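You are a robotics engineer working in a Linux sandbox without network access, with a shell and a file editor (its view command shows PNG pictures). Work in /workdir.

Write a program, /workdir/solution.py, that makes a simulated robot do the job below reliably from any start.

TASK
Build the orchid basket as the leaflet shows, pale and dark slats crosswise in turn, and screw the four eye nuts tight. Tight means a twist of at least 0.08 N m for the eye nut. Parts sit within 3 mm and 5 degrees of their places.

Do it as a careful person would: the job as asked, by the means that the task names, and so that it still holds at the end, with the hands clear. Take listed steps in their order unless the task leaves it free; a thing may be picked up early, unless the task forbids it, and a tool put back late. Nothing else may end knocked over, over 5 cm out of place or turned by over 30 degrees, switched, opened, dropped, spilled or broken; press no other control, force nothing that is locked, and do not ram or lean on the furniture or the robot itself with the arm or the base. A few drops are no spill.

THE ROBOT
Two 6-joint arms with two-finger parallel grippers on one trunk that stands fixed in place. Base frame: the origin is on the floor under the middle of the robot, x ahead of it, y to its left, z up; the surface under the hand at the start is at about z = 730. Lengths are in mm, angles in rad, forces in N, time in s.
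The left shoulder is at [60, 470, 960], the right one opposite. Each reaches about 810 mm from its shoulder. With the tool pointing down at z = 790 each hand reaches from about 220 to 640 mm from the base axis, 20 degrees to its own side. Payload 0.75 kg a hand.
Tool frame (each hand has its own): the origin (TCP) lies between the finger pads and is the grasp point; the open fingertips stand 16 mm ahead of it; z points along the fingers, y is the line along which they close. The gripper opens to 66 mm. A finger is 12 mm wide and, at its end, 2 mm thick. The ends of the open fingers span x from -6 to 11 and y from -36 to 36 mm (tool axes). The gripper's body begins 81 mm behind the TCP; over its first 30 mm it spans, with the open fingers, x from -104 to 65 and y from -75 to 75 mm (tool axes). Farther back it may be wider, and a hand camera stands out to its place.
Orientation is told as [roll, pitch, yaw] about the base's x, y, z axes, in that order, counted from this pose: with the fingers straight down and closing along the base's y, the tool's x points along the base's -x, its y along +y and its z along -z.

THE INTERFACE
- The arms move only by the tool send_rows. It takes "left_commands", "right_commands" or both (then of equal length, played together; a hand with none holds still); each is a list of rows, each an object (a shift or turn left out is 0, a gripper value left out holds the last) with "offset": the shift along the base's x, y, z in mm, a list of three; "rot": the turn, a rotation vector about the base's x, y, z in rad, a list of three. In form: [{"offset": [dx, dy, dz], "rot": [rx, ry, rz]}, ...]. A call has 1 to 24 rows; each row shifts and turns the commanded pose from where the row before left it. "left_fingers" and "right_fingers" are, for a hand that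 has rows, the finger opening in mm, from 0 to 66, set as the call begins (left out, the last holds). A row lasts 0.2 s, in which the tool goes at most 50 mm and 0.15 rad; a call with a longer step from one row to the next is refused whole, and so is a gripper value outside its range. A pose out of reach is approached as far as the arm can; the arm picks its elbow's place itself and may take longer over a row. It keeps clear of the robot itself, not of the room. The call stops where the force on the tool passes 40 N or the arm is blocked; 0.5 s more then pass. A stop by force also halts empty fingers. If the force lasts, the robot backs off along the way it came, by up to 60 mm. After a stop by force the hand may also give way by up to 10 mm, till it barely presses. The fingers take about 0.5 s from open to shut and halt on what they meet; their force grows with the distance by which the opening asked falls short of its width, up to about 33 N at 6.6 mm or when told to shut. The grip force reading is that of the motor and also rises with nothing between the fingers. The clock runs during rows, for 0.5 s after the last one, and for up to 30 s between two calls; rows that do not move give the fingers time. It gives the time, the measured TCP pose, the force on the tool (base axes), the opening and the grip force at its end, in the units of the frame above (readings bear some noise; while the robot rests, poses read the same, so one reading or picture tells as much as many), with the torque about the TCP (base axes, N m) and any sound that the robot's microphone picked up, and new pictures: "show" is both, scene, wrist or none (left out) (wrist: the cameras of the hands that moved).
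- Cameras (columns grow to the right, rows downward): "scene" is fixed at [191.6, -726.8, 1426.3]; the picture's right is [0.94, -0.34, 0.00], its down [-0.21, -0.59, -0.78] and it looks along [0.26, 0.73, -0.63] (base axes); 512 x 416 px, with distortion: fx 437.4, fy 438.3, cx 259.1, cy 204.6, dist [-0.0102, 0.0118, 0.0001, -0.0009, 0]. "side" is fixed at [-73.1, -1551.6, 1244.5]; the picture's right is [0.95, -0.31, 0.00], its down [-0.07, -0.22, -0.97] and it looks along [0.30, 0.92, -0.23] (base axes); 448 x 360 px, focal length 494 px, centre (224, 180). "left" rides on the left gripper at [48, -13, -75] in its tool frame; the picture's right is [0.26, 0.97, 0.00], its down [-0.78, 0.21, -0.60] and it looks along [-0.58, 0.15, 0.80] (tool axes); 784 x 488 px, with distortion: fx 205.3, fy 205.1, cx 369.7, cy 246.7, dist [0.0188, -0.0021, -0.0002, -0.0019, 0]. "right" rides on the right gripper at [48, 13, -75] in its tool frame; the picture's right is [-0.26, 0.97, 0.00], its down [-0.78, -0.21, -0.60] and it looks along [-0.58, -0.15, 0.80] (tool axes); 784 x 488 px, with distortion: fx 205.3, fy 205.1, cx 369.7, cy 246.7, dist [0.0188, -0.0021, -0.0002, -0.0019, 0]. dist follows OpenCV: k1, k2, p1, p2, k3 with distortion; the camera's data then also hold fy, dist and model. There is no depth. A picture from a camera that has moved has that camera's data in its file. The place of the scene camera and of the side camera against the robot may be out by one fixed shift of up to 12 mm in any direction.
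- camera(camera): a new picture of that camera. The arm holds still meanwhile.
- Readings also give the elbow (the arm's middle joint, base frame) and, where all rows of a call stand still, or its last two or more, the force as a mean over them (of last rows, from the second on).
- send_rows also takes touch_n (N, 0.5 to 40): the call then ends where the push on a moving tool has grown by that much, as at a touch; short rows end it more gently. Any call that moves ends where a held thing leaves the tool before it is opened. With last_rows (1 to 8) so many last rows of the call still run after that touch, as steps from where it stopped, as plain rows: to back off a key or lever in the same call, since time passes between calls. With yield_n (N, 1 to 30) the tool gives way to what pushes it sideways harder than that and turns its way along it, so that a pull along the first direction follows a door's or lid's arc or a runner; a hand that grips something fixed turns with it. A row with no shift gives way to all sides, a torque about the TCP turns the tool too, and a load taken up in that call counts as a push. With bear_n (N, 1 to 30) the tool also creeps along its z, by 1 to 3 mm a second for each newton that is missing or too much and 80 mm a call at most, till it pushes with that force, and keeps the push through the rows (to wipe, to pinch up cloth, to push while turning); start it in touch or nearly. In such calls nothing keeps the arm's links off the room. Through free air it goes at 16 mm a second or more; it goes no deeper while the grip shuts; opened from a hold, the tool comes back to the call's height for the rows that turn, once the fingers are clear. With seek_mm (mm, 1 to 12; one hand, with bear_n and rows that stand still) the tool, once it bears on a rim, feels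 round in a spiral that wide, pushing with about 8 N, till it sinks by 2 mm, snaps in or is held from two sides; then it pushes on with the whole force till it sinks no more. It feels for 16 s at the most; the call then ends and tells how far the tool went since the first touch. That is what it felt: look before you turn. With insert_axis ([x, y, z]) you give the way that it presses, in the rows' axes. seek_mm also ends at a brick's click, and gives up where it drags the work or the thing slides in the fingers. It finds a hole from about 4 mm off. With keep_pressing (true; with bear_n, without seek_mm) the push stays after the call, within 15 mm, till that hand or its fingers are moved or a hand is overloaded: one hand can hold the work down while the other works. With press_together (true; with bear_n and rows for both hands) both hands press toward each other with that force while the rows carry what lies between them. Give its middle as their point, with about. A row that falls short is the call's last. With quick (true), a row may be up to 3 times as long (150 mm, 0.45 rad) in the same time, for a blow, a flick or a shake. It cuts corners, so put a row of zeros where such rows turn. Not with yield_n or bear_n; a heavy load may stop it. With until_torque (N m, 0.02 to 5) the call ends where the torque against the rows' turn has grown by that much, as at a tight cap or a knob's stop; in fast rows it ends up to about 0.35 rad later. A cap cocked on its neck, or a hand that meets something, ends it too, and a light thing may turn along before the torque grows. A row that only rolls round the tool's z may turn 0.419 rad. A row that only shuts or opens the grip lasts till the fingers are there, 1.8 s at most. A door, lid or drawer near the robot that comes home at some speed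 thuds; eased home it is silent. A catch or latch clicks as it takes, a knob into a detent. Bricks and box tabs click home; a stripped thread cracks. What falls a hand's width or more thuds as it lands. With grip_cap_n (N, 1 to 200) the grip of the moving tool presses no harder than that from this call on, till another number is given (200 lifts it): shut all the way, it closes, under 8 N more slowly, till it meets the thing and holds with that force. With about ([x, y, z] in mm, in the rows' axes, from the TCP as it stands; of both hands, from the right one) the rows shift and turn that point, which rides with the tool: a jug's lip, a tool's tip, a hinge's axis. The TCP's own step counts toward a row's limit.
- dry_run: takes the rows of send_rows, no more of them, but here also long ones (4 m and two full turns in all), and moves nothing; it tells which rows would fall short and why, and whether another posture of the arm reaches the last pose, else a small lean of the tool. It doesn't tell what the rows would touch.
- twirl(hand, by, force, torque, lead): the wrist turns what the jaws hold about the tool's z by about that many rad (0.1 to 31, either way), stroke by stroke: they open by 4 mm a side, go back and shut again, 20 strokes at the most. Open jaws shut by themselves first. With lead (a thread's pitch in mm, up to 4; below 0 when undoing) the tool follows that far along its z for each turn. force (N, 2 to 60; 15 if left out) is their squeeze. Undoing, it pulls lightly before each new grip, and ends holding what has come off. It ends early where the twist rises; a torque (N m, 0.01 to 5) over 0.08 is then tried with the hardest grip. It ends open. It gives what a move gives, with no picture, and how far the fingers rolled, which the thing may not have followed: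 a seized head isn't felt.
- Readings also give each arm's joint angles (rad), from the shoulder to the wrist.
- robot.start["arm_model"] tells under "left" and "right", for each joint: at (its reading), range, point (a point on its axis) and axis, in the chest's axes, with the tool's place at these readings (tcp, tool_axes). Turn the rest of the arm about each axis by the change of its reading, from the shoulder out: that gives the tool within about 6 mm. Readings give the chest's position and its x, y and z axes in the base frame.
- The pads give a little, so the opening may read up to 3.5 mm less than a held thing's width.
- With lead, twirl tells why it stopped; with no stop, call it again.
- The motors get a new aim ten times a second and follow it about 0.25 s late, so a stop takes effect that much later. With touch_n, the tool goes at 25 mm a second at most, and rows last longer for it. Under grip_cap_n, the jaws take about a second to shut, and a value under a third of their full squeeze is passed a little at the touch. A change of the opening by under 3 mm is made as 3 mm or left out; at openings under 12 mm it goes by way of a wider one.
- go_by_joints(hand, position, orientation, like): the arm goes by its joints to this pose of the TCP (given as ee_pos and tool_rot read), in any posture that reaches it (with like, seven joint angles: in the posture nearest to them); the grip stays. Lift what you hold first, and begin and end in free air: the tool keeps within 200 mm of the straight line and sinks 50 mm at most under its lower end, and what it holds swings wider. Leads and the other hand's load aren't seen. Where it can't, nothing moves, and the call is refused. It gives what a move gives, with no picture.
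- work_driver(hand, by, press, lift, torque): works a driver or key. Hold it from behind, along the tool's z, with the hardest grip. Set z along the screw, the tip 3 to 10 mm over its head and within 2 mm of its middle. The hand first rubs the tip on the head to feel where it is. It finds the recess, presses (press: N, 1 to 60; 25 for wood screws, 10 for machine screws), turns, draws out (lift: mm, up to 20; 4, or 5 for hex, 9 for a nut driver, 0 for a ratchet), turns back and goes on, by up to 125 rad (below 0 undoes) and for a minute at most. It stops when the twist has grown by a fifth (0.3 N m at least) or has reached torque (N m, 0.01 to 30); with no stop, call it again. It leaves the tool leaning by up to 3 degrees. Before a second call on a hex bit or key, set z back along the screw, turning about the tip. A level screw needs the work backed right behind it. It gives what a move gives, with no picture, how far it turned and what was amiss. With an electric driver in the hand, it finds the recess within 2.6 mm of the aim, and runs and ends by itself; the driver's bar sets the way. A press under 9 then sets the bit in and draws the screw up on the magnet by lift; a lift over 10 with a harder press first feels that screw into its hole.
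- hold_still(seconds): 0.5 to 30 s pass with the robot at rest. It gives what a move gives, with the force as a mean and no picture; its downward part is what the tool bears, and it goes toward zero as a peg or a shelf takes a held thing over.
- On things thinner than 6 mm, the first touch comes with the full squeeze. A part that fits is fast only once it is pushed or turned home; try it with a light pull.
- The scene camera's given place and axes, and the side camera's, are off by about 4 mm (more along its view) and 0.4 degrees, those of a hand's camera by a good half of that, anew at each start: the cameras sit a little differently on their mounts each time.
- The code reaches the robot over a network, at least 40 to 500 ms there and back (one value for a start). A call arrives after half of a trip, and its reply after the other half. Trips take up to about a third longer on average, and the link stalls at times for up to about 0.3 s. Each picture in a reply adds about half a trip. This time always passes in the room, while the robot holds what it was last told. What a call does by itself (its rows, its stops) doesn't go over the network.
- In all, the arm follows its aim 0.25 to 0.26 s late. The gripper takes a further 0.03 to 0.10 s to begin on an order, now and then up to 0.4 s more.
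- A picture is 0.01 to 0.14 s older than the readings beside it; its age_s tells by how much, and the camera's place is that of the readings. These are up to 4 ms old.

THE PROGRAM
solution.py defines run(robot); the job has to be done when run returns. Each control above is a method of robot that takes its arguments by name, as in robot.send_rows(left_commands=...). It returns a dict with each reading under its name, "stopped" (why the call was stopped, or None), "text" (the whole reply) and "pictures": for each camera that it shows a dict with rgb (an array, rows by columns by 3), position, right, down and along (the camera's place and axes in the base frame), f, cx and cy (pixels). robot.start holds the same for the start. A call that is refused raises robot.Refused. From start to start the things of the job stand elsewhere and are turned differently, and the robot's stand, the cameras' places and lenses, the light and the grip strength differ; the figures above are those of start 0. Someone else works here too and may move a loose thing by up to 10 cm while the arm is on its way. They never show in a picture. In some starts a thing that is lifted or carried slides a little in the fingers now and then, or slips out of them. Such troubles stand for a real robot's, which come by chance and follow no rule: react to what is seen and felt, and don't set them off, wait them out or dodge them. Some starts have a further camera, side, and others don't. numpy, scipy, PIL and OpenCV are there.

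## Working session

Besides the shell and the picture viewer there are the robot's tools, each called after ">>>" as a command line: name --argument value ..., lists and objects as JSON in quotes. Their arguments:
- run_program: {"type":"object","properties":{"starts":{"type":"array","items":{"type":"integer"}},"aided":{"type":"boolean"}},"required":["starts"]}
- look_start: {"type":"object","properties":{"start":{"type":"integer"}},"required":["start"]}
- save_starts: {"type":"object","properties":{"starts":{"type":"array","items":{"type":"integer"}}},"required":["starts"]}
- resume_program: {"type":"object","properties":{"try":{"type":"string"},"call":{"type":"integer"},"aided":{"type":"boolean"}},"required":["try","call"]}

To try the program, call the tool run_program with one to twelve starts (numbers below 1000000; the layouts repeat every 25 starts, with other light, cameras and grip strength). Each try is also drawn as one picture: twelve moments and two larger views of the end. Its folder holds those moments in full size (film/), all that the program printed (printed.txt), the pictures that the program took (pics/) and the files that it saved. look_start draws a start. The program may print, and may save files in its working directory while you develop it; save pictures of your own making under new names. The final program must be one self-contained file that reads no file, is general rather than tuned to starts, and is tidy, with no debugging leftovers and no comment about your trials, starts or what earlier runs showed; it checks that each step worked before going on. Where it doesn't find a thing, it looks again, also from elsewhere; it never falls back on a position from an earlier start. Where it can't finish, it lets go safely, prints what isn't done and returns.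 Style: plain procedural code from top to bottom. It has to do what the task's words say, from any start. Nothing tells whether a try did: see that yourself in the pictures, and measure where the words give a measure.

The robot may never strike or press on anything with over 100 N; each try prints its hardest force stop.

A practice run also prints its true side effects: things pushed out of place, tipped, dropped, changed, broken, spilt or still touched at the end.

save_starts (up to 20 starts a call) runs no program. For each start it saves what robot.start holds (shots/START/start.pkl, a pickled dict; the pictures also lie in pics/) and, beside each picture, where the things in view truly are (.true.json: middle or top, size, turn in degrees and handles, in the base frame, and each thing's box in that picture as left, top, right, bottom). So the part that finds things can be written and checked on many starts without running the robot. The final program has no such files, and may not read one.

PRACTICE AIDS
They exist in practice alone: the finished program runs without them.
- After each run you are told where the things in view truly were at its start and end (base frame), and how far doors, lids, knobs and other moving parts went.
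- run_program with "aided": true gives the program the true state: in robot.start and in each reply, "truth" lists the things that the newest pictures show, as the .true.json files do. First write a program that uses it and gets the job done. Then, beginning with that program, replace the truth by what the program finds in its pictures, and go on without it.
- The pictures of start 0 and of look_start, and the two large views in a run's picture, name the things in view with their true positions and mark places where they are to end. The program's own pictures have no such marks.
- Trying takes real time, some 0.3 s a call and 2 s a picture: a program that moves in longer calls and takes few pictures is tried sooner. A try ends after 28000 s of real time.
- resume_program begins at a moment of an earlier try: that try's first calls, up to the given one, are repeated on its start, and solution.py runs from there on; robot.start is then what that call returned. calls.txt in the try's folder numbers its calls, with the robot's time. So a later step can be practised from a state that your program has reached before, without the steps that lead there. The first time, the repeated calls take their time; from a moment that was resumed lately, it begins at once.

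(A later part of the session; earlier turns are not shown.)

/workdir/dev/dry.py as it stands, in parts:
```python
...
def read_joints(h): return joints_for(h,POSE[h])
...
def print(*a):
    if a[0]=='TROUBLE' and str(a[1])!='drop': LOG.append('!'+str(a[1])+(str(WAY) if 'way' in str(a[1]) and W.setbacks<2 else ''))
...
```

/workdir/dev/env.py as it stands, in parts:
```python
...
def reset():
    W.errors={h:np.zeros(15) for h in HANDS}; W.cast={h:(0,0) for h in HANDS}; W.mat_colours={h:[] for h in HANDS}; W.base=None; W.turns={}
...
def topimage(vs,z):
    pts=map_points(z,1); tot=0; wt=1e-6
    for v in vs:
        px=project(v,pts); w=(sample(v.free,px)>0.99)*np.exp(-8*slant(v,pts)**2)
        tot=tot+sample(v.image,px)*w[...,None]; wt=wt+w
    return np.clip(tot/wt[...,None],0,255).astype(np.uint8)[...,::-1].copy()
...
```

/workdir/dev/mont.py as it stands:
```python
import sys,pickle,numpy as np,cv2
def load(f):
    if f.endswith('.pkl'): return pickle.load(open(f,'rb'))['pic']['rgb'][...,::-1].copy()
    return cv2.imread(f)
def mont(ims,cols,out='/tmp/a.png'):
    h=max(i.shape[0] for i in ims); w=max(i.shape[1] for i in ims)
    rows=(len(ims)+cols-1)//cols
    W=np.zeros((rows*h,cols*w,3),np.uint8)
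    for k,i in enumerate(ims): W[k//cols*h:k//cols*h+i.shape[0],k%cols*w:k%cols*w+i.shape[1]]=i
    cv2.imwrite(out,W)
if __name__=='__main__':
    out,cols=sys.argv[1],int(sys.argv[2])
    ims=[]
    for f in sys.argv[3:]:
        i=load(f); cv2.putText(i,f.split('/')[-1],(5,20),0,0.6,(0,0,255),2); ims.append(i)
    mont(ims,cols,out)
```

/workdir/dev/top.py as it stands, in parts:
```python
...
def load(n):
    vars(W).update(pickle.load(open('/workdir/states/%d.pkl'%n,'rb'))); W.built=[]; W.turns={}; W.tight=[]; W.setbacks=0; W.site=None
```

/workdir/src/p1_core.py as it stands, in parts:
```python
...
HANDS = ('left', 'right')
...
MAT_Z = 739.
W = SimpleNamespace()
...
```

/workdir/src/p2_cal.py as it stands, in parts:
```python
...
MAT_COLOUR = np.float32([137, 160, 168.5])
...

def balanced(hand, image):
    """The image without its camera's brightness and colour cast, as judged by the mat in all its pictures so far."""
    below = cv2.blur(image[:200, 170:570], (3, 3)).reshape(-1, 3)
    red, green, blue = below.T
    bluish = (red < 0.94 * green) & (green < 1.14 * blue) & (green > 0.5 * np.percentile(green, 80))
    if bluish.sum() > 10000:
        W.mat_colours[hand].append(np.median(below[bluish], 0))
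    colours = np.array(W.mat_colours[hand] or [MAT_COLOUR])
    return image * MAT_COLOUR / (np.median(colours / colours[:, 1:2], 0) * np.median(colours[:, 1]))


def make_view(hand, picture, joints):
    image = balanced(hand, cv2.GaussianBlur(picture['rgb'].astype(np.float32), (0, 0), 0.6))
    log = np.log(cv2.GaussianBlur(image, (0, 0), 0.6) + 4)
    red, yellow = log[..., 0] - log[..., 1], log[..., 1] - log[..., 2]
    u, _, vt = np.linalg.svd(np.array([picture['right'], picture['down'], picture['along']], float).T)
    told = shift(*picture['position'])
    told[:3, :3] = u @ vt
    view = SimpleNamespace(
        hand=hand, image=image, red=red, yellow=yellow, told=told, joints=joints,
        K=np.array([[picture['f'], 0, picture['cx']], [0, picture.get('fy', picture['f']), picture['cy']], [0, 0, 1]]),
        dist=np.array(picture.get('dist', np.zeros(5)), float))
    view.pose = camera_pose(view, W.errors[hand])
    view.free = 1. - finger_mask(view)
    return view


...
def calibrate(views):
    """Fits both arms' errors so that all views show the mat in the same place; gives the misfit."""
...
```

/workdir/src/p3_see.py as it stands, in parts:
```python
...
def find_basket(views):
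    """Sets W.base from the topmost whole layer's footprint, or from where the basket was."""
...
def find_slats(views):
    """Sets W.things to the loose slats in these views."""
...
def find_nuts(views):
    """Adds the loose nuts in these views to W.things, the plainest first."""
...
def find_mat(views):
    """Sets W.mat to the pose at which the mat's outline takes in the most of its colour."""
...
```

View /tmp/a.png

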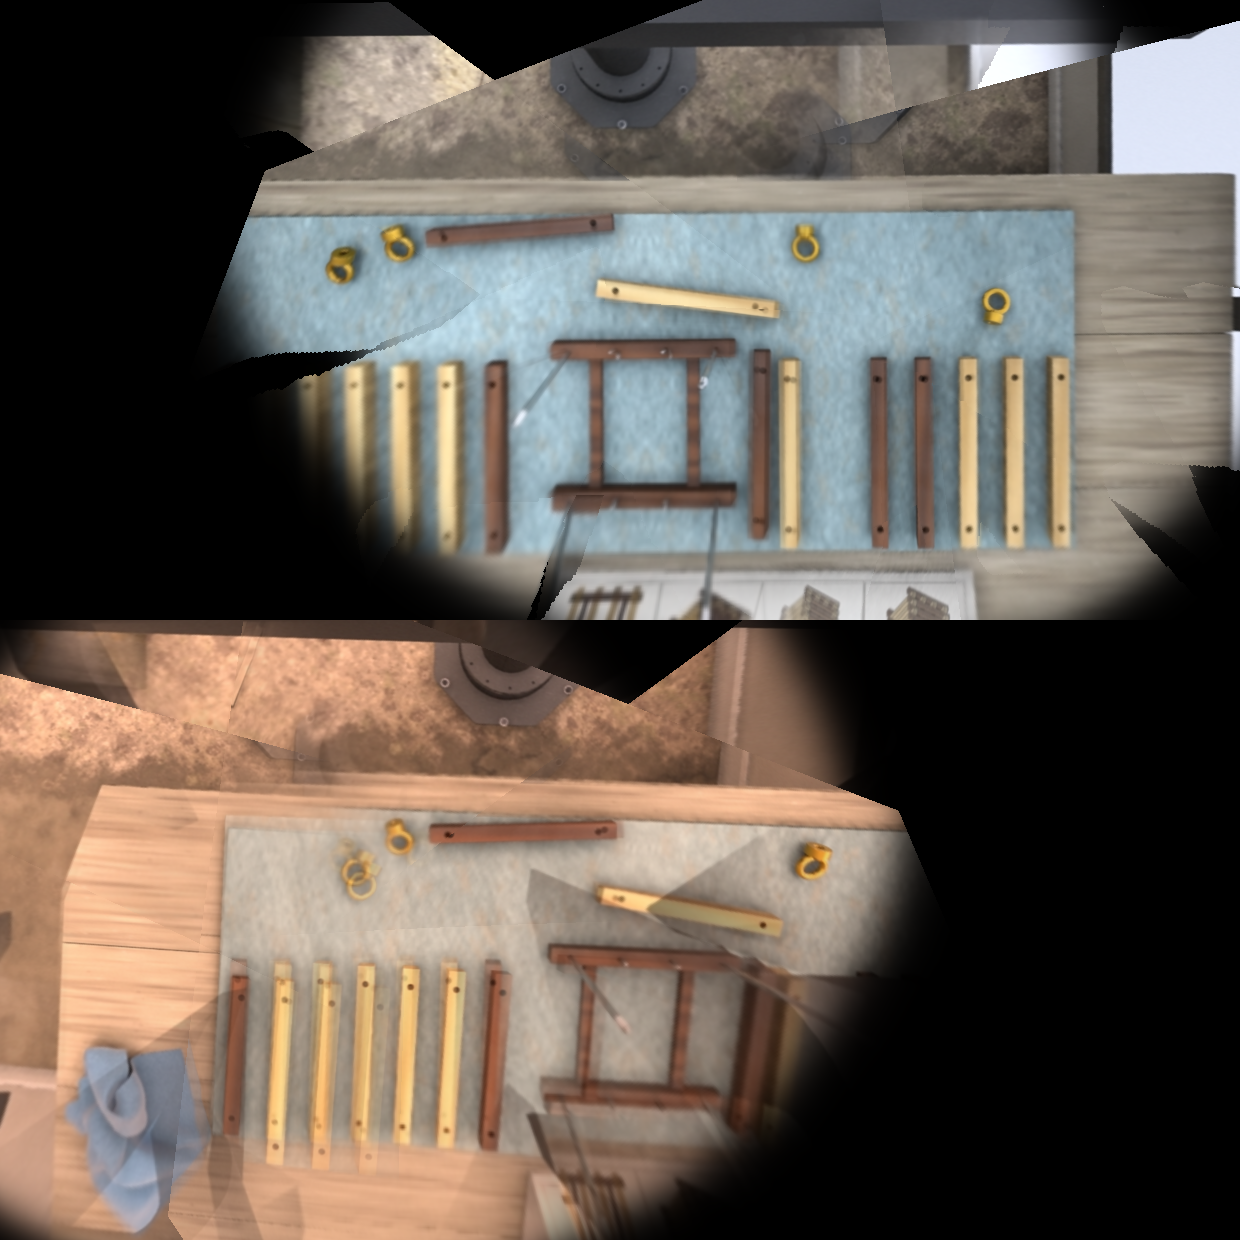

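```bash
cd /workdir; cat > /tmp/t76b.py <<'E'
exec(open('/workdir/dev/env.py').read())
ims=[]
for k in range(1,15):
    e=pickle.load(open('/workdir/runs/031_start76/v%03d.pkl'%k,'rb'))
    im=cv2.imdecode(e['pic']['rgb'],1).astype(np.float32)
    below = cv2.blur(im[:200, 170:570], (3, 3)).reshape(-1, 3)
    red, green, blue = below.T
    bluish = (red < 0.94 * green) & (green < 1.14 * blue) & (green > 0.5 * np.percentile(green, 80))
    print(k,e['h'],bluish.sum(),np.median(below[bluish],0) if bluish.any() else None, np.median(below,0))
    ims.append(cv2.resize(im[...,::-1].astype(np.uint8),None,fx=.5,fy=.5))
e=pickle.load(open('/workdir/runs/031_start76/v%03d.pkl'%28,'rb'))
print({h:np.array(v).round() for h,v in e['state']['mat_colours'].items()})
cv2.imwrite('/tmp/a.png',np.vstack([np.hstack(ims[i:i+3]) for i in (0,3,6,9)]))
E
python3 /tmp/t76b.py
```

```text
1 right 0 None [167.78 126.11  97.11]
2 right 0 None [164.22 138.11 112.11]
3 right 1463 [128.44 141.22 159.56] [193.44 174.   143.33]
4 right 355 [143.67 155.89 175.11] [183.11 148.   117.56]
5 right 0 None [207.   174.67 137.33]
6 right 2318 [156.   168.33 189.  ] [195.89 166.61 138.44]
7 right 0 None [189.56 143.11 111.89]
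8 left 14765 [107.33 130.89 139.  ] [77.   73.33 68.33]
9 left 38876 [151.33 180.56 190.22] [152.89 164.89 157.  ]
10 left 53278 [113.   136.89 144.22] [103.33 121.56 125.22]
11 left 38838 [141.11 169.44 179.11] [137.33 142.56 135.67]
12 left 37566 [141.89 169.67 179.33] [139.78 151.67 144.22]
13 left 46401 [112.33 136.33 144.33] [115.11 128.67 120.33]
14 left 30060 [118.33 144.   153.89] [105.78 111.11 102.33]
{'left': array([[108., 132., 140.],
       [151., 181., 190.],
       [113., 137., 144.],
       [141., 169., 179.],
       [142., 170., 179.],
       [112., 136., 144.],
       [118., 144., 154.],
       [118., 143., 152.],
       [141., 169., 178.],
       [118., 142., 150.],
       [133., 159., 169.],
       [140., 167., 177.],
       [121., 146., 154.]], dtype=float32), 'right': array([], dtype=float64)}
```

View /tmp/a.png

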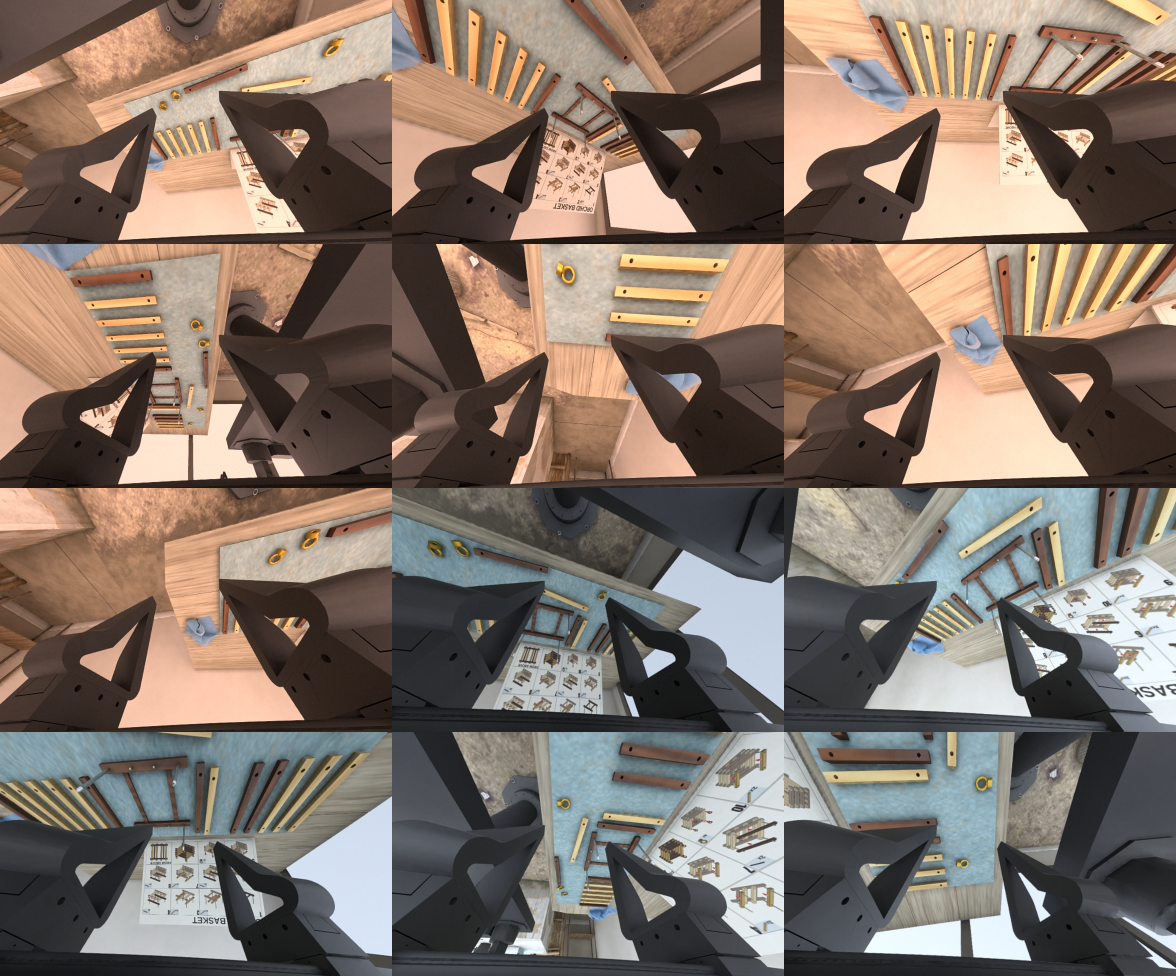

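```bash
cd /workdir; ls shots | tr '\n' ' '; echo; ls shots/1 shots/1/pics; cat > /tmp/fc.py <<'E'
import glob,pickle,cv2,numpy as np,os
np.set_printoptions(precision=2,suppress=True,linewidth=200)
rows=[]
for r in sorted(glob.glob('/workdir/runs/03*_start*')+glob.glob('/workdir/runs/029*_start*')):
    fs=sorted(glob.glob(r+'/v*.pkl'))[:14]
    d={'left':[], 'right':[]}; m={'left':[], 'right':[]}
    for f in fs:
        e=pickle.load(open(f,'rb')); im=cv2.imdecode(e['pic']['rgb'],1).astype(np.float32)
        px=im[330:470].reshape(-1,3); g=px.sum(1)
        dark=px[g<np.percentile(g,40)]
        d[e['h']].append(dark.mean(0))
        below = cv2.blur(im[:200, 170:570], (3, 3)).reshape(-1, 3)
        red, green, blue = below.T
        bluish = (red < 0.94 * green) & (green < 1.14 * blue) & (green > 0.5 * np.percentile(green, 80))
        if bluish.sum()>10000: m[e['h']].append(np.median(below[bluish],0))
    for h in d:
        F=np.array(d[h]); F=np.log(F/F[:,1:2]); M=np.array(m[h]).reshape(-1,3); M=np.log(M/M[:,1:2])
        if len(M):
            print(os.path.basename(r),h,np.median(F,0)[[0,2]],F.std(0)[[0,2]],np.median(M,0)[[0,2]],len(M),(np.median(M,0)-np.median(F,0))[[0,2]])
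            rows.append((np.median(M,0)-np.median(F,0))[[0,2]])
        else: print(r,h,np.median(F,0)[[0,2]])
rows=np.array(rows); print(rows.mean(0),rows.std(0),rows.min(0),rows.max(0))
E
python3 /tmp/fc.py
```

```text
0 1 10 11 12 13 14 15 16 17 18 19 2 20 21 22 23 24 25 26 27 28 29 3 30 31 32 33 34 35 36 37 38 39 4 5 6 7 8 9 
shots/1:
pics
start.pkl

shots/1/pics:
000_left.json
000_left.png
000_left.true.json
000_right.json
000_right.png
000_right.true.json
000_scene.json
000_scene.png
000_scene.true.json
000_side.json
000_side.png
000_side.true.json
029_start52 left [0.   0.02] [0.01 0.01] [-0.16  0.02] 7 [-0.16  0.01]
029_start52 right [ 0.04 -0.02] [0.01 0.01] [-0.13  0.02] 7 [-0.17  0.04]
029_start53 left [ 0.06 -0.06] [0.   0.01] [-0.11 -0.02] 7 [-0.17  0.04]
029_start53 right [ 0.03 -0.05] [0.01 0.01] [-0.13 -0.  ] 7 [-0.16  0.05]
029_start54 left [ 0.03 -0.02] [0.01 0.01] [-0.14  0.  ] 7 [-0.17  0.02]
029_start54 right [ 0.01 -0.03] [0.   0.01] [-0.15  0.01] 7 [-0.16  0.05]
029_start55 left [ 0.02 -0.01] [0.01 0.02] [-0.14  0.  ] 7 [-0.15  0.01]
029_start55 right [ 0.07 -0.1 ] [0.   0.01] [-0.1  -0.04] 6 [-0.17  0.06]
029_start56 left [ 0.06 -0.05] [0.   0.01] [-0.11 -0.02] 7 [-0.17  0.03]
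029_start56 right [ 0.03 -0.04] [0.01 0.01] [-0.14  0.02] 7 [-0.17  0.06]
029_start57 left [ 0.01 -0.  ] [0.01 0.01] [-0.14  0.01] 7 [-0.16  0.02]
029_start57 right [ 0.05 -0.05] [0.   0.01] [-0.12  0.  ] 7 [-0.17  0.05]
029_start58 left [ 0.04 -0.02] [0.   0.01] [-0.12 -0.  ] 7 [-0.16  0.01]
029_start58 right [ 0.04 -0.07] [0.01 0.01] [-0.13 -0.01] 7 [-0.17  0.06]
029_start59 left [ 0.04 -0.  ] [0.   0.01] [-0.12  0.02] 7 [-0.16  0.03]
029_start59 right [ 0.04 -0.02] [0.01 0.01] [-0.13  0.02] 7 [-0.17  0.05]
029_start60 left [-0.03  0.06] [0.01 0.01] [-0.18  0.06] 7 [-0.15 -0.  ]
029_start60 right [-0.01  0.02] [0.   0.01] [-0.17  0.05] 7 [-0.15  0.03]
029_start61 left [-0.03  0.05] [0.01 0.01] [-0.17  0.06] 7 [-0.14  0.01]
029_start61 right [ 0.08 -0.05] [0.01 0.01] [-0.09  0.  ] 7 [-0.17  0.05]
029_start62 left [ 0.05 -0.03] [0.01 0.01] [-0.12 -0.  ] 7 [-0.17  0.03]
029_start62 right [ 0.03 -0.01] [0.01 0.01] [-0.14  0.04] 7 [-0.17  0.05]
029_start63 left [0.01 0.02] [0.01 0.01] [-0.14  0.03] 7 [-0.15  0.02]
029_start63 right [ 0.02 -0.01] [0.   0.01] [-0.14  0.03] 7 [-0.16  0.04]
030_start64 left [-0.01  0.01] [0.   0.01] [-0.17  0.03] 7 [-0.16  0.02]
030_start64 right [-0.01  0.01] [0.01 0.01] [-0.17  0.05] 7 [-0.16  0.04]
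030_start65 left [ 0.   -0.02] [0.01 0.01] [-0.15 -0.  ] 7 [-0.15  0.02]
030_start65 right [-0.02 -0.02] [0.01 0.01] [-0.18  0.03] 6 [-0.15  0.05]
030_start66 left [-0.05  0.09] [0.   0.01] [-0.2  0.1] 7 [-0.14  0.  ]
030_start66 right [ 0.06 -0.01] [0.01 0.01] [-0.12  0.05] 7 [-0.18  0.06]
030_start67 left [0.01 0.  ] [0.01 0.01] [-0.14  0.03] 7 [-0.16  0.02]
030_start67 right [ 0.03 -0.03] [0.01 0.01] [-0.13  0.02] 7 [-0.17  0.05]
030_start68 left [ 0.05 -0.01] [0.01 0.02] [-0.15  0.03] 7 [-0.2   0.04]
030_start68 right [ 0.04 -0.03] [0.   0.01] [-0.13  0.02] 7 [-0.18  0.05]
030_start69 left [-0.04  0.05] [0.01 0.01] [-0.18  0.05] 7 [-0.14  0.  ]
030_start69 right [ 0.06 -0.04] [0.   0.01] [-0.11  0.01] 7 [-0.17  0.05]
030_start70 left [0.02 0.02] [0.01 0.01] [-0.13  0.02] 7 [-0.15  0.01]
030_start70 right [ 0.04 -0.04] [0.01 0.01] [-0.13  0.01] 7 [-0.17  0.05]
030_start71 left [-0.01  0.04] [0.01 0.01] [-0.16  0.04] 6 [-0.15  0.01]
030_start71 right [ 0.02 -0.02] [0.   0.01] [-0.14  0.02] 6 [-0.17  0.05]
030_start72 left [ 0.07 -0.04] [0.01 0.01] [-0.11 -0.01] 6 [-0.17  0.03]
030_start72 right [ 0.1  -0.06] [0.01 0.01] [-0.09  0.  ] 5 [-0.19  0.06]
030_start73 left [0.   0.04] [0.   0.01] [-0.16  0.06] 7 [-0.16  0.01]
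030_start73 right [ 0.08 -0.04] [0.01 0.01] [-0.1   0.02] 7 [-0.18  0.06]
030_start74 left [0.05 0.01] [0.01 0.01] [-0.11  0.03] 7 [-0.17  0.01]
030_start74 right [ 0.07 -0.04] [0.   0.01] [-0.11  0.01] 7 [-0.19  0.05]
030_start75 left [ 0.02 -0.01] [0.01 0.01] [-0.13  0.01] 7 [-0.15  0.01]
030_start75 right [ 0.02 -0.03] [0.01 0.01] [-0.14  0.02] 7 [-0.17  0.05]
031_start76 left [-0.04  0.05] [0.   0.01] [-0.19  0.06] 7 [-0.15  0.01]
/workdir/runs/031_start76 right [ 0.29 -0.19]
031_start77 left [ 0.03 -0.01] [0.01 0.01] [-0.13  0.01] 7 [-0.16  0.01]
031_start77 right [-0.01  0.02] [0.01 0.01] [-0.17  0.05] 7 [-0.16  0.04]
031_start78 left [0.03 0.01] [0.01 0.01] [-0.12  0.02] 7 [-0.16  0.01]
031_start78 right [-0.01 -0.03] [0.   0.01] [-0.16  0.01] 7 [-0.15  0.05]
031_start79 left [0.02 0.02] [0.01 0.01] [-0.15  0.03] 7 [-0.16  0.01]
031_start79 right [ 0.01 -0.  ] [0.   0.01] [-0.15  0.04] 7 [-0.16  0.04]
031_start80 left [-0.01  0.03] [0.01 0.01] [-0.16  0.04] 7 [-0.15  0.01]
031_start80 right [-0.02  0.01] [0.   0.01] [-0.18  0.04] 6 [-0.16  0.04]
031_start81 left [0.02 0.03] [0.01 0.01] [-0.13  0.04] 7 [-0.16  0.01]
031_start81 right [ 0.02 -0.02] [0.01 0.01] [-0.15  0.03] 7 [-0.17  0.05]
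031_start82 left [ 0.07 -0.02] [0.01 0.01] [-0.1  0. ] 7 [-0.17  0.02]
031_start82 right [ 0.07 -0.06] [0.   0.01] [-0.1  -0.01] 7 [-0.17  0.05]
031_start83 left [-0.04  0.09] [0.01 0.01] [-0.18  0.08] 7 [-0.14 -0.01]
031_start83 right [ 0.04 -0.01] [0.01 0.01] [-0.13  0.04] 7 [-0.18  0.05]
031_start84 left [0.   0.06] [0.01 0.01] [-0.16  0.07] 7 [-0.16  0.01]
031_start84 right [ 0.02 -0.02] [0.   0.01] [-0.15  0.02] 7 [-0.17  0.04]
031_start85 left [0.01 0.04] [0.01 0.01] [-0.14  0.04] 7 [-0.15  0.  ]
031_start85 right [ 0.02 -0.01] [0.   0.01] [-0.15  0.03] 7 [-0.16  0.04]
031_start86 left [ 0.06 -0.07] [0.01 0.01] [-0.12 -0.02] 7 [-0.17  0.04]
031_start86 right [ 0.07 -0.05] [0.   0.01] [-0.1   0.01] 7 [-0.18  0.06]
031_start87 left [-0.02  0.01] [0.01 0.01] [-0.16  0.03] 7 [-0.14  0.01]
031_start87 right [ 0.04 -0.03] [0.01 0.01] [-0.13  0.02] 7 [-0.17  0.05]
[-0.16  0.03] [0.01 0.02] [-0.2  -0.01] [-0.14  0.06]
```

```bash
cd /workdir; python3 - <<'E'
p='src/p2_cal.py'; s=open(p).read()
old=s[s.index('def balanced'):s.index('def make_view')]
new='''def balanced(hand, image):
    """The image without its camera's brightness and colour cast, as judged by the mat in all its pictures so far.

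    The mat is told by being bluer than the grey gripper."""
    lowest = image[330:470].reshape(-1, 3)
    grey = lowest[lowest.sum(1) <= np.percentile(lowest.sum(1), 40)].mean(0) + 0.1
    below = cv2.blur(image[:200, 170:570], (3, 3)).reshape(-1, 3)
    red, green, blue = (below / grey).T
    bluish = (red < 0.92 * green) & (green < 1.12 * blue) & (green > 0.5 * np.percentile(green, 80))
    if bluish.sum() > 10000:
        W.mat_colours[hand].append(np.median(below[bluish], 0))
    colours = np.array(W.mat_colours[hand] or [MAT_COLOUR * grey / grey[1]])
    return image * MAT_COLOUR / (np.median(colours / colours[:, 1:2], 0) * np.median(colours[:, 1]))


'''
s=s.replace(old,new); open(p,'w').write(s)
E
cat > /tmp/t76c.py <<'E'
exec(open('/workdir/dev/env.py').read())
run=sys.argv[1]
reset(); vs=[]
for k in range(1,15):
    d=pickle.load(open('/workdir/runs/%s/v%03d.pkl'%(run,k),'rb')); W.reply=d['st']; d['pic']['rgb']=cv2.imdecode(d['pic']['rgb'],1)
    for kk,v in d.get('state',{}).items():
        if kk!='mat_colours': setattr(W,kk,v)
    vs.append(make_view(d['h'],d['pic'],read_joints(d['h'])))
print({h:np.array(v).round() for h,v in W.mat_colours.items()})
calibrate(vs); find_mat(vs); W.built=[]; W.base=None; W.things=[]
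find_basket(vs); find_slats(vs); find_nuts(vs)
print(len(W.things))
cv2.imwrite('/tmp/a.png',np.vstack([topimage([v for v in vs if v.hand==h],MAT_Z) for h in HANDS]))
E
python3 /tmp/t76c.py 031_start76
```

```text
{'left': array([[152., 181., 191.],
       [114., 138., 145.],
       [141., 170., 180.],
       [142., 170., 180.],
       [113., 137., 145.],
       [112., 137., 147.]], dtype=float32), 'right': array([[170., 157., 142.],
       [196., 180., 168.],
       [178., 164., 149.],
       [203., 187., 169.],
       [173., 164., 152.],
       [197., 183., 167.]], dtype=float32)}
cal 2210 1.3270091098448866
cal 626 0.33819407928196427
cal 471 0.36917921803161813
cal 2691 0.21520578904320314
basket [539.97  78.78 738.84] [ 0. -0.  1.] 0.9695121951219512
pale [569.97 224.14 745.83] -0.0 [-0. -0.  1.] [1.94]
pale [570.34 399.96 745.79] -0.0 [-0.  0.  1.] [1.96]
pale [570.44 443.75 745.86] -0.0 [-0.  0.  1.] [1.87]
pale [570.46 487.26 745.89] -0.01 [-0.  0.  1.] [1.83]
pale [419.05 123.31 745.91] 1.43 [-0. -0.  1.] [1.91]
pale [ 569.74 -110.48  746.14] -0.0 [-0.  0.  1.] [1.3  1.15 1.08 0.93]
pale [ 569.68 -154.89  745.92] -0.0 [-0. -0.  1.] [1.21 1.09 0.84 0.94]
pale [ 569.86 -286.62  746.06] -0.0 [ 0. -0.  1.] [1.11 0.94 0.66 0.87]
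pale [ 569.62 -242.72  745.58] -0.0 [-0.  0.  1.] [1.51 1.37 0.79 0.91]
pale [ 569.8  -198.71  745.56] -0.0 [-0.  0.  1.] [1.24 1.1  0.79 0.71]
dark [570.22 312.02 745.75] -0.0 [-0. -0.  1.] [1.94]
dark [570.38 356.13 745.78] -0.0 [-0.  0.  1.] [1.93]
dark [ 569.56 -330.8   745.46] -0.0 [-0.  0.  1.] [1.79]
dark [560.91 194.14 745.74] 3.12 [0. 0. 1.] [1.85]
dark [348.77 -40.92 745.96] 1.64 [ 0. -0.  1.] [1.69]
dark [569.86 -66.83 745.89] -0.0 [ 0. -0.  1.] [1.66]
nut [ 345.14 -166.52  749.57] [ 0.95  0.21 -0.23] 0.86 0.52404016
nut [ 367.72 -213.14  749.44] [ 0.89 -0.38 -0.23] 0.88 0.4990847
nut [351.12 242.01 749.34] [ 0.97 -0.02 -0.23] 0.9 0.48265755
nut [445.71 423.72 749.22] [-0.94  0.24 -0.23] 0.88 0.4739059
nut [ 613.29 -242.33  738.54] [ 0.   -0.01  1.  ] 0.32 0.23433913
nut [ 653.31 -243.27  749.08] [-0.97  0.08 -0.23] 0.25 0.18470342
nut [ 568.23 -242.02  738.66] [ 0.   -0.01  1.  ] 0.19 0.17305194
nut [ 594.99 -199.78  738.61] [ 0.   -0.01  1.  ] 0.13 0.16543579
nut [ 569.41 -202.24  749.15] [-0.96  0.16 -0.23] 0.12 0.15943499
nut [ 547.78 -287.04  738.52] [-0.   -0.01  1.  ] 0.09 0.1590955
20
```

>>> save_starts --starts '[1000,1001,1002,1003,1004,1005,1006,1007,1008,1009,1010,1011,1012,1013,1014,1015,1016,1017,1018,1019]'

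```text
shots/1000: start.pkl, pics/000_scene.true.json, pics/000_right.true.json, pics/000_left.true.json, pics/000_side.true.json
shots/1001: start.pkl, pics/000_scene.true.json, pics/000_right.true.json, pics/000_left.true.json, pics/000_side.true.json
shots/1002: start.pkl, pics/000_scene.true.json, pics/000_right.true.json, pics/000_left.true.json, pics/000_side.true.json
shots/1003: start.pkl, pics/000_scene.true.json, pics/000_right.true.json, pics/000_left.true.json, pics/000_side.true.json
shots/1004: start.pkl, pics/000_scene.true.json, pics/000_right.true.json, pics/000_left.true.json, pics/000_side.true.json
shots/1005: start.pkl, pics/000_scene.true.json, pics/000_right.true.json, pics/000_left.true.json, pics/000_side.true.json
shots/1006: start.pkl, pics/000_scene.true.json, pics/000_right.true.json, pics/000_left.true.json, pics/000_side.true.json
shots/1007: start.pkl, pics/000_scene.true.json, pics/000_right.true.json, pics/000_left.true.json, pics/000_side.true.json
shots/1008: start.pkl, pics/000_scene.true.json, pics/000_right.true.json, pics/000_left.true.json, pics/000_side.true.json
shots/1009: start.pkl, pics/000_scene.true.json, pics/000_right.true.json, pics/000_left.true.json, pics/000_side.true.json
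shots/1010: start.pkl, pics/000_scene.true.json, pics/000_right.true.json, pics/000_left.true.json, pics/000_side.true.json
shots/1011: start.pkl, pics/000_scene.true.json, pics/000_right.true.json, pics/000_left.true.json, pics/000_side.true.json
shots/1012: start.pkl, pics/000_scene.true.json, pics/000_right.true.json, pics/000_left.true.json, pics/000_side.true.json
shots/1013: start.pkl, pics/000_scene.true.json, pics/000_right.true.json, pics/000_left.true.json, pics/000_side.true.json
shots/1014: start.pkl, pics/000_scene.true.json, pics/000_right.true.json, pics/000_left.true.json, pics/000_side.true.json
shots/1015: start.pkl, pics/000_scene.true.json, pics/000_right.true.json, pics/000_left.true.json, pics/000_side.true.json
shots/1016: start.pkl, pics/000_scene.true.json, pics/000_right.true.json, pics/000_left.true.json, pics/000_side.true.json
shots/1017: start.pkl, pics/000_scene.true.json, pics/000_right.true.json, pics/000_left.true.json, pics/000_side.true.json
shots/1018: start.pkl, pics/000_scene.true.json, pics/000_right.true.json, pics/000_left.true.json, pics/000_side.true.json
shots/1019: start.pkl, pics/000_scene.true.json, pics/000_right.true.json, pics/000_left.true.json, pics/000_side.true.json
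```

View /tmp/a.png

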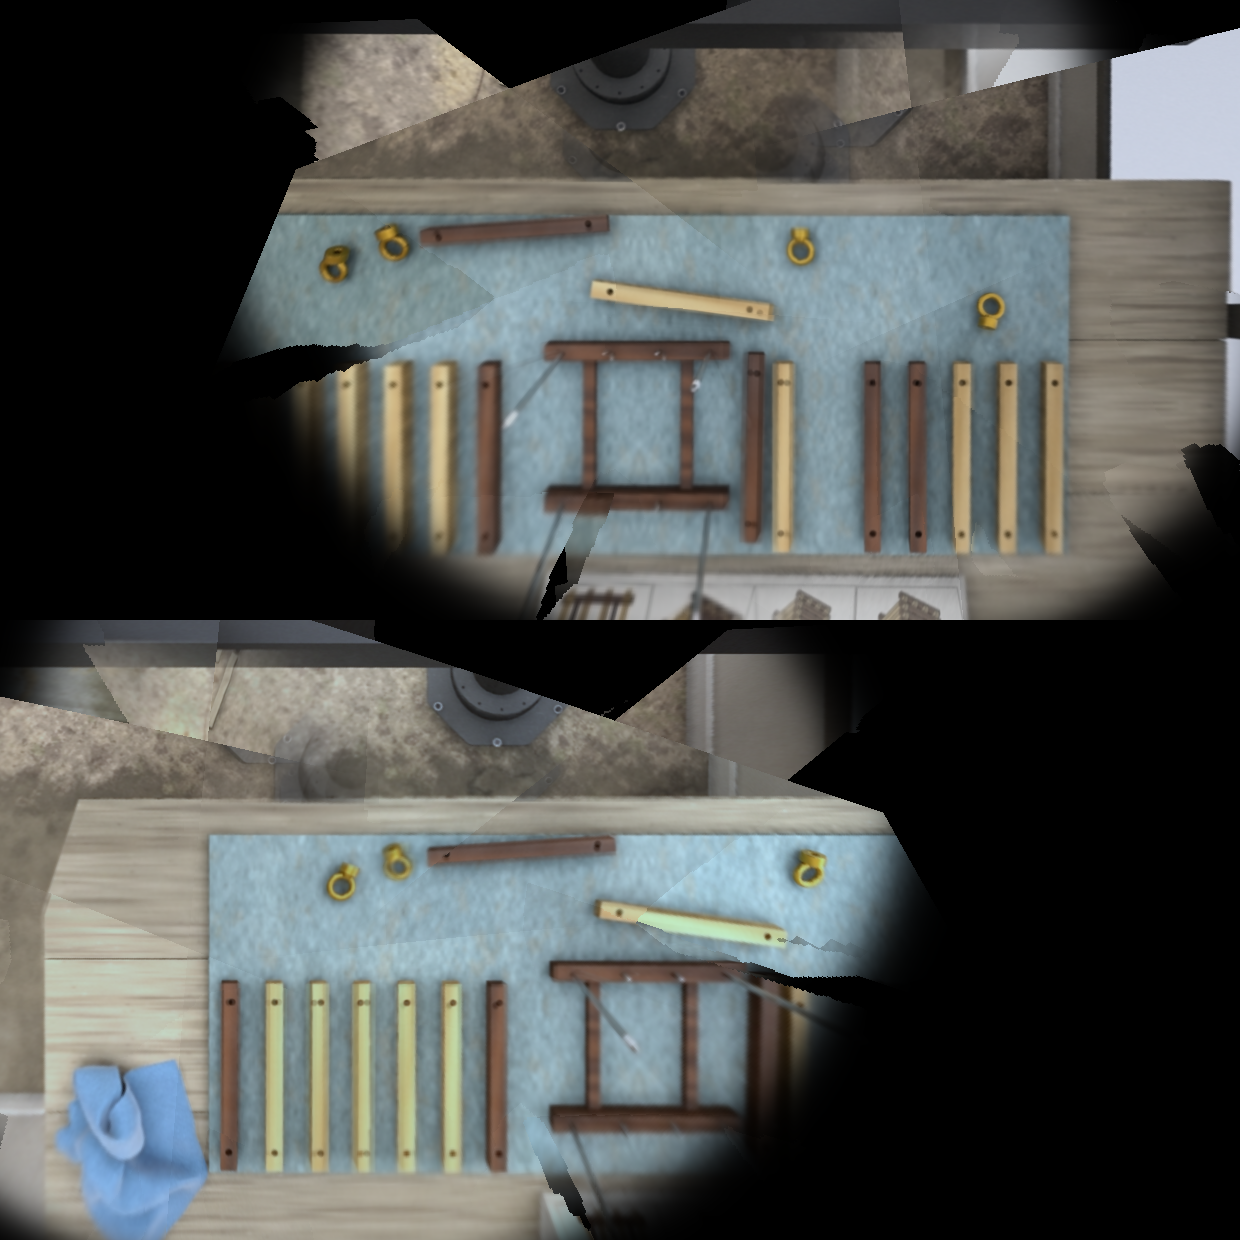

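>>> save_starts --starts '[1020,1021,1022,1023,1024,1025,1026,1027,1028,1029,1030,1031,1032,1033,1034,1035,1036,1037,1038,1039]'

```text
shots/1020: start.pkl, pics/000_scene.true.json, pics/000_right.true.json, pics/000_left.true.json, pics/000_side.true.json
shots/1021: start.pkl, pics/000_scene.true.json, pics/000_right.true.json, pics/000_left.true.json, pics/000_side.true.json
shots/1022: start.pkl, pics/000_scene.true.json, pics/000_right.true.json, pics/000_left.true.json, pics/000_side.true.json
shots/1023: start.pkl, pics/000_scene.true.json, pics/000_right.true.json, pics/000_left.true.json, pics/000_side.true.json
shots/1024: start.pkl, pics/000_scene.true.json, pics/000_right.true.json, pics/000_left.true.json, pics/000_side.true.json
shots/1025: start.pkl, pics/000_scene.true.json, pics/000_right.true.json, pics/000_left.true.json, pics/000_side.true.json
shots/1026: start.pkl, pics/000_scene.true.json, pics/000_right.true.json, pics/000_left.true.json, pics/000_side.true.json
shots/1027: start.pkl, pics/000_scene.true.json, pics/000_right.true.json, pics/000_left.true.json, pics/000_side.true.json
shots/1028: start.pkl, pics/000_scene.true.json, pics/000_right.true.json, pics/000_left.true.json, pics/000_side.true.json
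shots/1029: start.pkl, pics/000_scene.true.json, pics/000_right.true.json, pics/000_left.true.json, pics/000_side.true.json
shots/1030: start.pkl, pics/000_scene.true.json, pics/000_right.true.json, pics/000_left.true.json, pics/000_side.true.json
shots/1031: start.pkl, pics/000_scene.true.json, pics/000_right.true.json, pics/000_left.true.json, pics/000_side.true.json
shots/1032: start.pkl, pics/000_scene.true.json, pics/000_right.true.json, pics/000_left.true.json, pics/000_side.true.json
shots/1033: start.pkl, pics/000_scene.true.json, pics/000_right.true.json, pics/000_left.true.json, pics/000_side.true.json
shots/1034: start.pkl, pics/000_scene.true.json, pics/000_right.true.json, pics/000_left.true.json, pics/000_side.true.json
shots/1035: start.pkl, pics/000_scene.true.json, pics/000_right.true.json, pics/000_left.true.json, pics/000_side.true.json
shots/1036: start.pkl, pics/000_scene.true.json, pics/000_right.true.json, pics/000_left.true.json, pics/000_side.true.json
shots/1037: start.pkl, pics/000_scene.true.json, pics/000_right.true.json, pics/000_left.true.json, pics/000_side.true.json
shots/1038: start.pkl, pics/000_scene.true.json, pics/000_right.true.json, pics/000_left.true.json, pics/000_side.true.json
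shots/1039: start.pkl, pics/000_scene.true.json, pics/000_right.true.json, pics/000_left.true.json, pics/000_side.true.json
```

>>> save_starts --starts '[1040,1041,1042,1043,1044,1045,1046,1047,1048,1049,1050,1051,1052,1053,1054,1055,1056,1057,1058,1059]'

```text
shots/1040: start.pkl, pics/000_scene.true.json, pics/000_right.true.json, pics/000_left.true.json, pics/000_side.true.json
shots/1041: start.pkl, pics/000_scene.true.json, pics/000_right.true.json, pics/000_left.true.json, pics/000_side.true.json
shots/1042: start.pkl, pics/000_scene.true.json, pics/000_right.true.json, pics/000_left.true.json, pics/000_side.true.json
shots/1043: start.pkl, pics/000_scene.true.json, pics/000_right.true.json, pics/000_left.true.json, pics/000_side.true.json
shots/1044: start.pkl, pics/000_scene.true.json, pics/000_right.true.json, pics/000_left.true.json, pics/000_side.true.json
shots/1045: start.pkl, pics/000_scene.true.json, pics/000_right.true.json, pics/000_left.true.json, pics/000_side.true.json
shots/1046: start.pkl, pics/000_scene.true.json, pics/000_right.true.json, pics/000_left.true.json, pics/000_side.true.json
shots/1047: start.pkl, pics/000_scene.true.json, pics/000_right.true.json, pics/000_left.true.json, pics/000_side.true.json
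shots/1048: start.pkl, pics/000_scene.true.json, pics/000_right.true.json, pics/000_left.true.json, pics/000_side.true.json
shots/1049: start.pkl, pics/000_scene.true.json, pics/000_right.true.json, pics/000_left.true.json, pics/000_side.true.json
shots/1050: start.pkl, pics/000_scene.true.json, pics/000_right.true.json, pics/000_left.true.json, pics/000_side.true.json
shots/1051: start.pkl, pics/000_scene.true.json, pics/000_right.true.json, pics/000_left.true.json, pics/000_side.true.json
shots/1052: start.pkl, pics/000_scene.true.json, pics/000_right.true.json, pics/000_left.true.json, pics/000_side.true.json
shots/1053: start.pkl, pics/000_scene.true.json, pics/000_right.true.json, pics/000_left.true.json, pics/000_side.true.json
shots/1054: start.pkl, pics/000_scene.true.json, pics/000_right.true.json, pics/000_left.true.json, pics/000_side.true.json
shots/1055: start.pkl, pics/000_scene.true.json, pics/000_right.true.json, pics/000_left.true.json, pics/000_side.true.json
shots/1056: start.pkl, pics/000_scene.true.json, pics/000_right.true.json, pics/000_left.true.json, pics/000_side.true.json
shots/1057: start.pkl, pics/000_scene.true.json, pics/000_right.true.json, pics/000_left.true.json, pics/000_side.true.json
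shots/1058: start.pkl, pics/000_scene.true.json, pics/000_right.true.json, pics/000_left.true.json, pics/000_side.true.json
shots/1059: start.pkl, pics/000_scene.true.json, pics/000_right.true.json, pics/000_left.true.json, pics/000_side.true.json
```

```bash
cd /workdir; cat > /tmp/ext.py <<'E'
import glob,pickle,cv2,numpy as np,os
np.set_printoptions(precision=2,suppress=True,linewidth=200)
rows=[]
for r in sorted(glob.glob('/workdir/shots/*')):
    st=pickle.load(open(r+'/start.pkl','rb'))
    for h in ('left','right'):
        im=st['pictures'][h]['rgb'].astype(np.float32)
        low=im[330:470].reshape(-1,3); g=low[low.sum(1)<=np.percentile(low.sum(1),40)].mean(0)
        gray=im.mean(2)
        noise=np.median(np.abs(gray-cv2.GaussianBlur(gray,(0,0),1.0))[330:470])
        gx=np.abs(cv2.Sobel(cv2.GaussianBlur(gray,(0,0),.5),cv2.CV_32F,1,0)); gx2=np.abs(cv2.Sobel(cv2.GaussianBlur(gray,(0,0),2.),cv2.CV_32F,1,0))
        sharp=np.percentile(gx,99.7)/np.percentile(gx2,99.7)
        rows.append((os.path.basename(r),h,np.log(g[0]/g[1]),np.log(g[2]/g[1]),im.mean(),(im[:200,170:570].max(2)>253).mean(),noise,sharp))
A=np.array([r[2:] for r in rows])
print(np.percentile(A,[0,2,10,50,90,98,100],axis=0))
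for k,name in enumerate(('red','blue','mean','clip','noise','sharp')):
    o=np.argsort(A[:,k]); print(name,'low',[(rows[i][0],rows[i][1][0],round(float(A[i,k]),2)) for i in o[:4]],'high',[(rows[i][0],rows[i][1][0],round(float(A[i,k]),2)) for i in o[-5:]])
e=pickle.load(open('/workdir/runs/031_start76/v005.pkl','rb')); im=cv2.imdecode(e['pic']['rgb'],1)
print(im[38:52,520])
E
python3 /tmp/ext.py; grep -n "balanced\|mat_colours" src/*.py
```

```text
[[ -0.11  -0.06  88.97   0.     0.36   1.56]
 [ -0.05  -0.05  94.63   0.     0.38   1.63]
 [ -0.02  -0.04 105.28   0.     0.44   1.7 ]
 [  0.02  -0.01 119.58   0.     0.69   2.03]
 [  0.06   0.04 134.07   0.02   1.2    2.33]
 [  0.08   0.06 139.14   0.04   1.35   2.48]
 [  0.11   0.08 153.12   0.05   1.43   2.86]]
red low [('1023', 'r', -0.11), ('1056', 'l', -0.08), ('1023', 'l', -0.06), ('17', 'r', -0.06)] high [('31', 'l', 0.08), ('9', 'l', 0.09), ('1040', 'r', 0.1), ('38', 'l', 0.1), ('33', 'l', 0.11)]
blue low [('1051', 'r', -0.06), ('1000', 'r', -0.06), ('1038', 'r', -0.05), ('33', 'r', -0.05)] high [('1049', 'r', 0.06), ('22', 'l', 0.06), ('1056', 'l', 0.07), ('20', 'l', 0.07), ('26', 'l', 0.08)]
mean low [('1019', 'l', 88.97), ('19', 'l', 92.76), ('1020', 'l', 93.66), ('1016', 'l', 94.3)] high [('1044', 'r', 139.13), ('33', 'l', 139.56), ('0', 'r', 141.09), ('23', 'r', 144.07), ('26', 'r', 153.12)]
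clip low [('0', 'l', 0.0), ('1', 'l', 0.0), ('1', 'r', 0.0), ('10', 'l', 0.0)] high [('8', 'l', 0.03), ('32', 'r', 0.04), ('23', 'r', 0.04), ('1004', 'r', 0.05), ('1054', 'r', 0.05)]
noise low [('9', 'l', 0.36), ('17', 'r', 0.36), ('1004', 'r', 0.37), ('14', 'l', 0.37)] high [('33', 'r', 1.35), ('34', 'r', 1.36), ('16', 'r', 1.38), ('12', 'r', 1.4), ('1028', 'r', 1.43)]
sharp low [('1053', 'l', 1.56), ('1058', 'l', 1.6), ('1047', 'l', 1.61), ('1007', 'l', 1.62)] high [('11', 'r', 2.48), ('1036', 'r', 2.49), ('1055', 'r', 2.57), ('1018', 'r', 2.76), ('1017', 'l', 2.86)]
[[255 208 128]
 [255 207 126]
 [255 207 127]
 [255 204 123]
 [254 201 120]
 [254 203 122]
 [255 206 124]
 [254 205 125]
 [255 209 131]
 [255 210 138]
 [188 130  72]
 [150  94  47]
 [152 100  60]
 [147  98  60]]
src/p2_cal.py:9:def balanced(hand, image):
src/p2_cal.py:19:        W.mat_colours[hand].append(np.median(below[bluish], 0))
src/p2_cal.py:20:    colours = np.array(W.mat_colours[hand] or [MAT_COLOUR * grey / grey[1]])
src/p2_cal.py:25:    image = balanced(hand, cv2.GaussianBlur(picture['rgb'].astype(np.float32), (0, 0), 0.6))
src/p6_job.py:13:    W.mat_colours = {hand: [] for hand in HANDS}
```

>>> save_starts --starts '[76]'

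```text
shots/76: start.pkl, pics/000_scene.true.json, pics/000_right.true.json, pics/000_left.true.json, pics/000_side.true.json
```

```bash
cd /workdir; cat > /tmp/fc2.py <<'E'
import glob,pickle,cv2,numpy as np,os
np.set_printoptions(precision=2,suppress=True,linewidth=200)
for r in sorted(glob.glob('/workdir/runs/031_start*')):
    fs=sorted(glob.glob(r+'/v*.pkl'))[::3]
    d={'left':[], 'right':[]}
    for f in fs:
        e=pickle.load(open(f,'rb')); im=cv2.imdecode(e['pic']['rgb'],1).astype(np.float32)
        px=im[330:470].reshape(-1,3); g=px.sum(1)
        c=px[g<=np.percentile(g,40)].mean(0)
        d[e['h']].append(np.log(c/c[1])[[0,2]])
    print(os.path.basename(r),*[(h,len(v),np.min(v,0),np.max(v,0)) for h,v in d.items()])
E
python3 /tmp/fc2.py
```

```text
031_start76 ('left', 28, array([-0.05,  0.03], dtype=float32), array([-0.04,  0.06], dtype=float32)) ('right', 28, array([ 0.27, -0.2 ], dtype=float32), array([ 0.3 , -0.15], dtype=float32))
031_start77 ('left', 105, array([-0.02, -0.06], dtype=float32), array([0.06, 0.03], dtype=float32)) ('right', 20, array([-0.04,  0.01], dtype=float32), array([-0.  ,  0.05], dtype=float32))
031_start78 ('left', 106, array([-0.02, -0.03], dtype=float32), array([0.06, 0.03], dtype=float32)) ('right', 19, array([-0.06, -0.05], dtype=float32), array([-0.  ,  0.01], dtype=float32))
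031_start79 ('left', 111, array([-0.05, -0.08], dtype=float32), array([0.09, 0.05], dtype=float32)) ('right', 12, array([-0.02, -0.04], dtype=float32), array([0.03, 0.04], dtype=float32))
031_start80 ('left', 98, array([-0.07, -0.01], dtype=float32), array([0.01, 0.06], dtype=float32)) ('right', 21, array([-0.05, -0.01], dtype=float32), array([-0.01,  0.03], dtype=float32))
031_start81 ('left', 99, array([-0.03, -0.02], dtype=float32), array([0.05, 0.06], dtype=float32)) ('right', 11, array([-0.01, -0.03], dtype=float32), array([0.02, 0.01], dtype=float32))
031_start82 ('left', 101, array([ 0.02, -0.07], dtype=float32), array([0.1 , 0.01], dtype=float32)) ('right', 8, array([ 0.05, -0.07], dtype=float32), array([ 0.07, -0.04], dtype=float32))
031_start83 ('left', 109, array([-0.09,  0.06], dtype=float32), array([-0.02,  0.11], dtype=float32)) ('right', 23, array([-0.  , -0.01], dtype=float32), array([0.05, 0.03], dtype=float32))
031_start84 ('left', 101, array([-0.03,  0.03], dtype=float32), array([0.02, 0.09], dtype=float32)) ('right', 14, array([-0.02, -0.05], dtype=float32), array([0.03, 0.01], dtype=float32))
031_start85 ('left', 109, array([-0.05,  0.01], dtype=float32), array([0.03, 0.07], dtype=float32)) ('right', 15, array([-0.01, -0.01], dtype=float32), array([0.02, 0.02], dtype=float32))
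031_start86 ('left', 102, array([-0.01, -0.11], dtype=float32), array([ 0.07, -0.02], dtype=float32)) ('right', 18, array([ 0.04, -0.06], dtype=float32), array([ 0.08, -0.02], dtype=float32))
031_start87 ('left', 113, array([-0.07, -0.05], dtype=float32), array([0.01, 0.04], dtype=float32)) ('right', 13, array([ 0.01, -0.04], dtype=float32), array([ 0.04, -0.01], dtype=float32))
```

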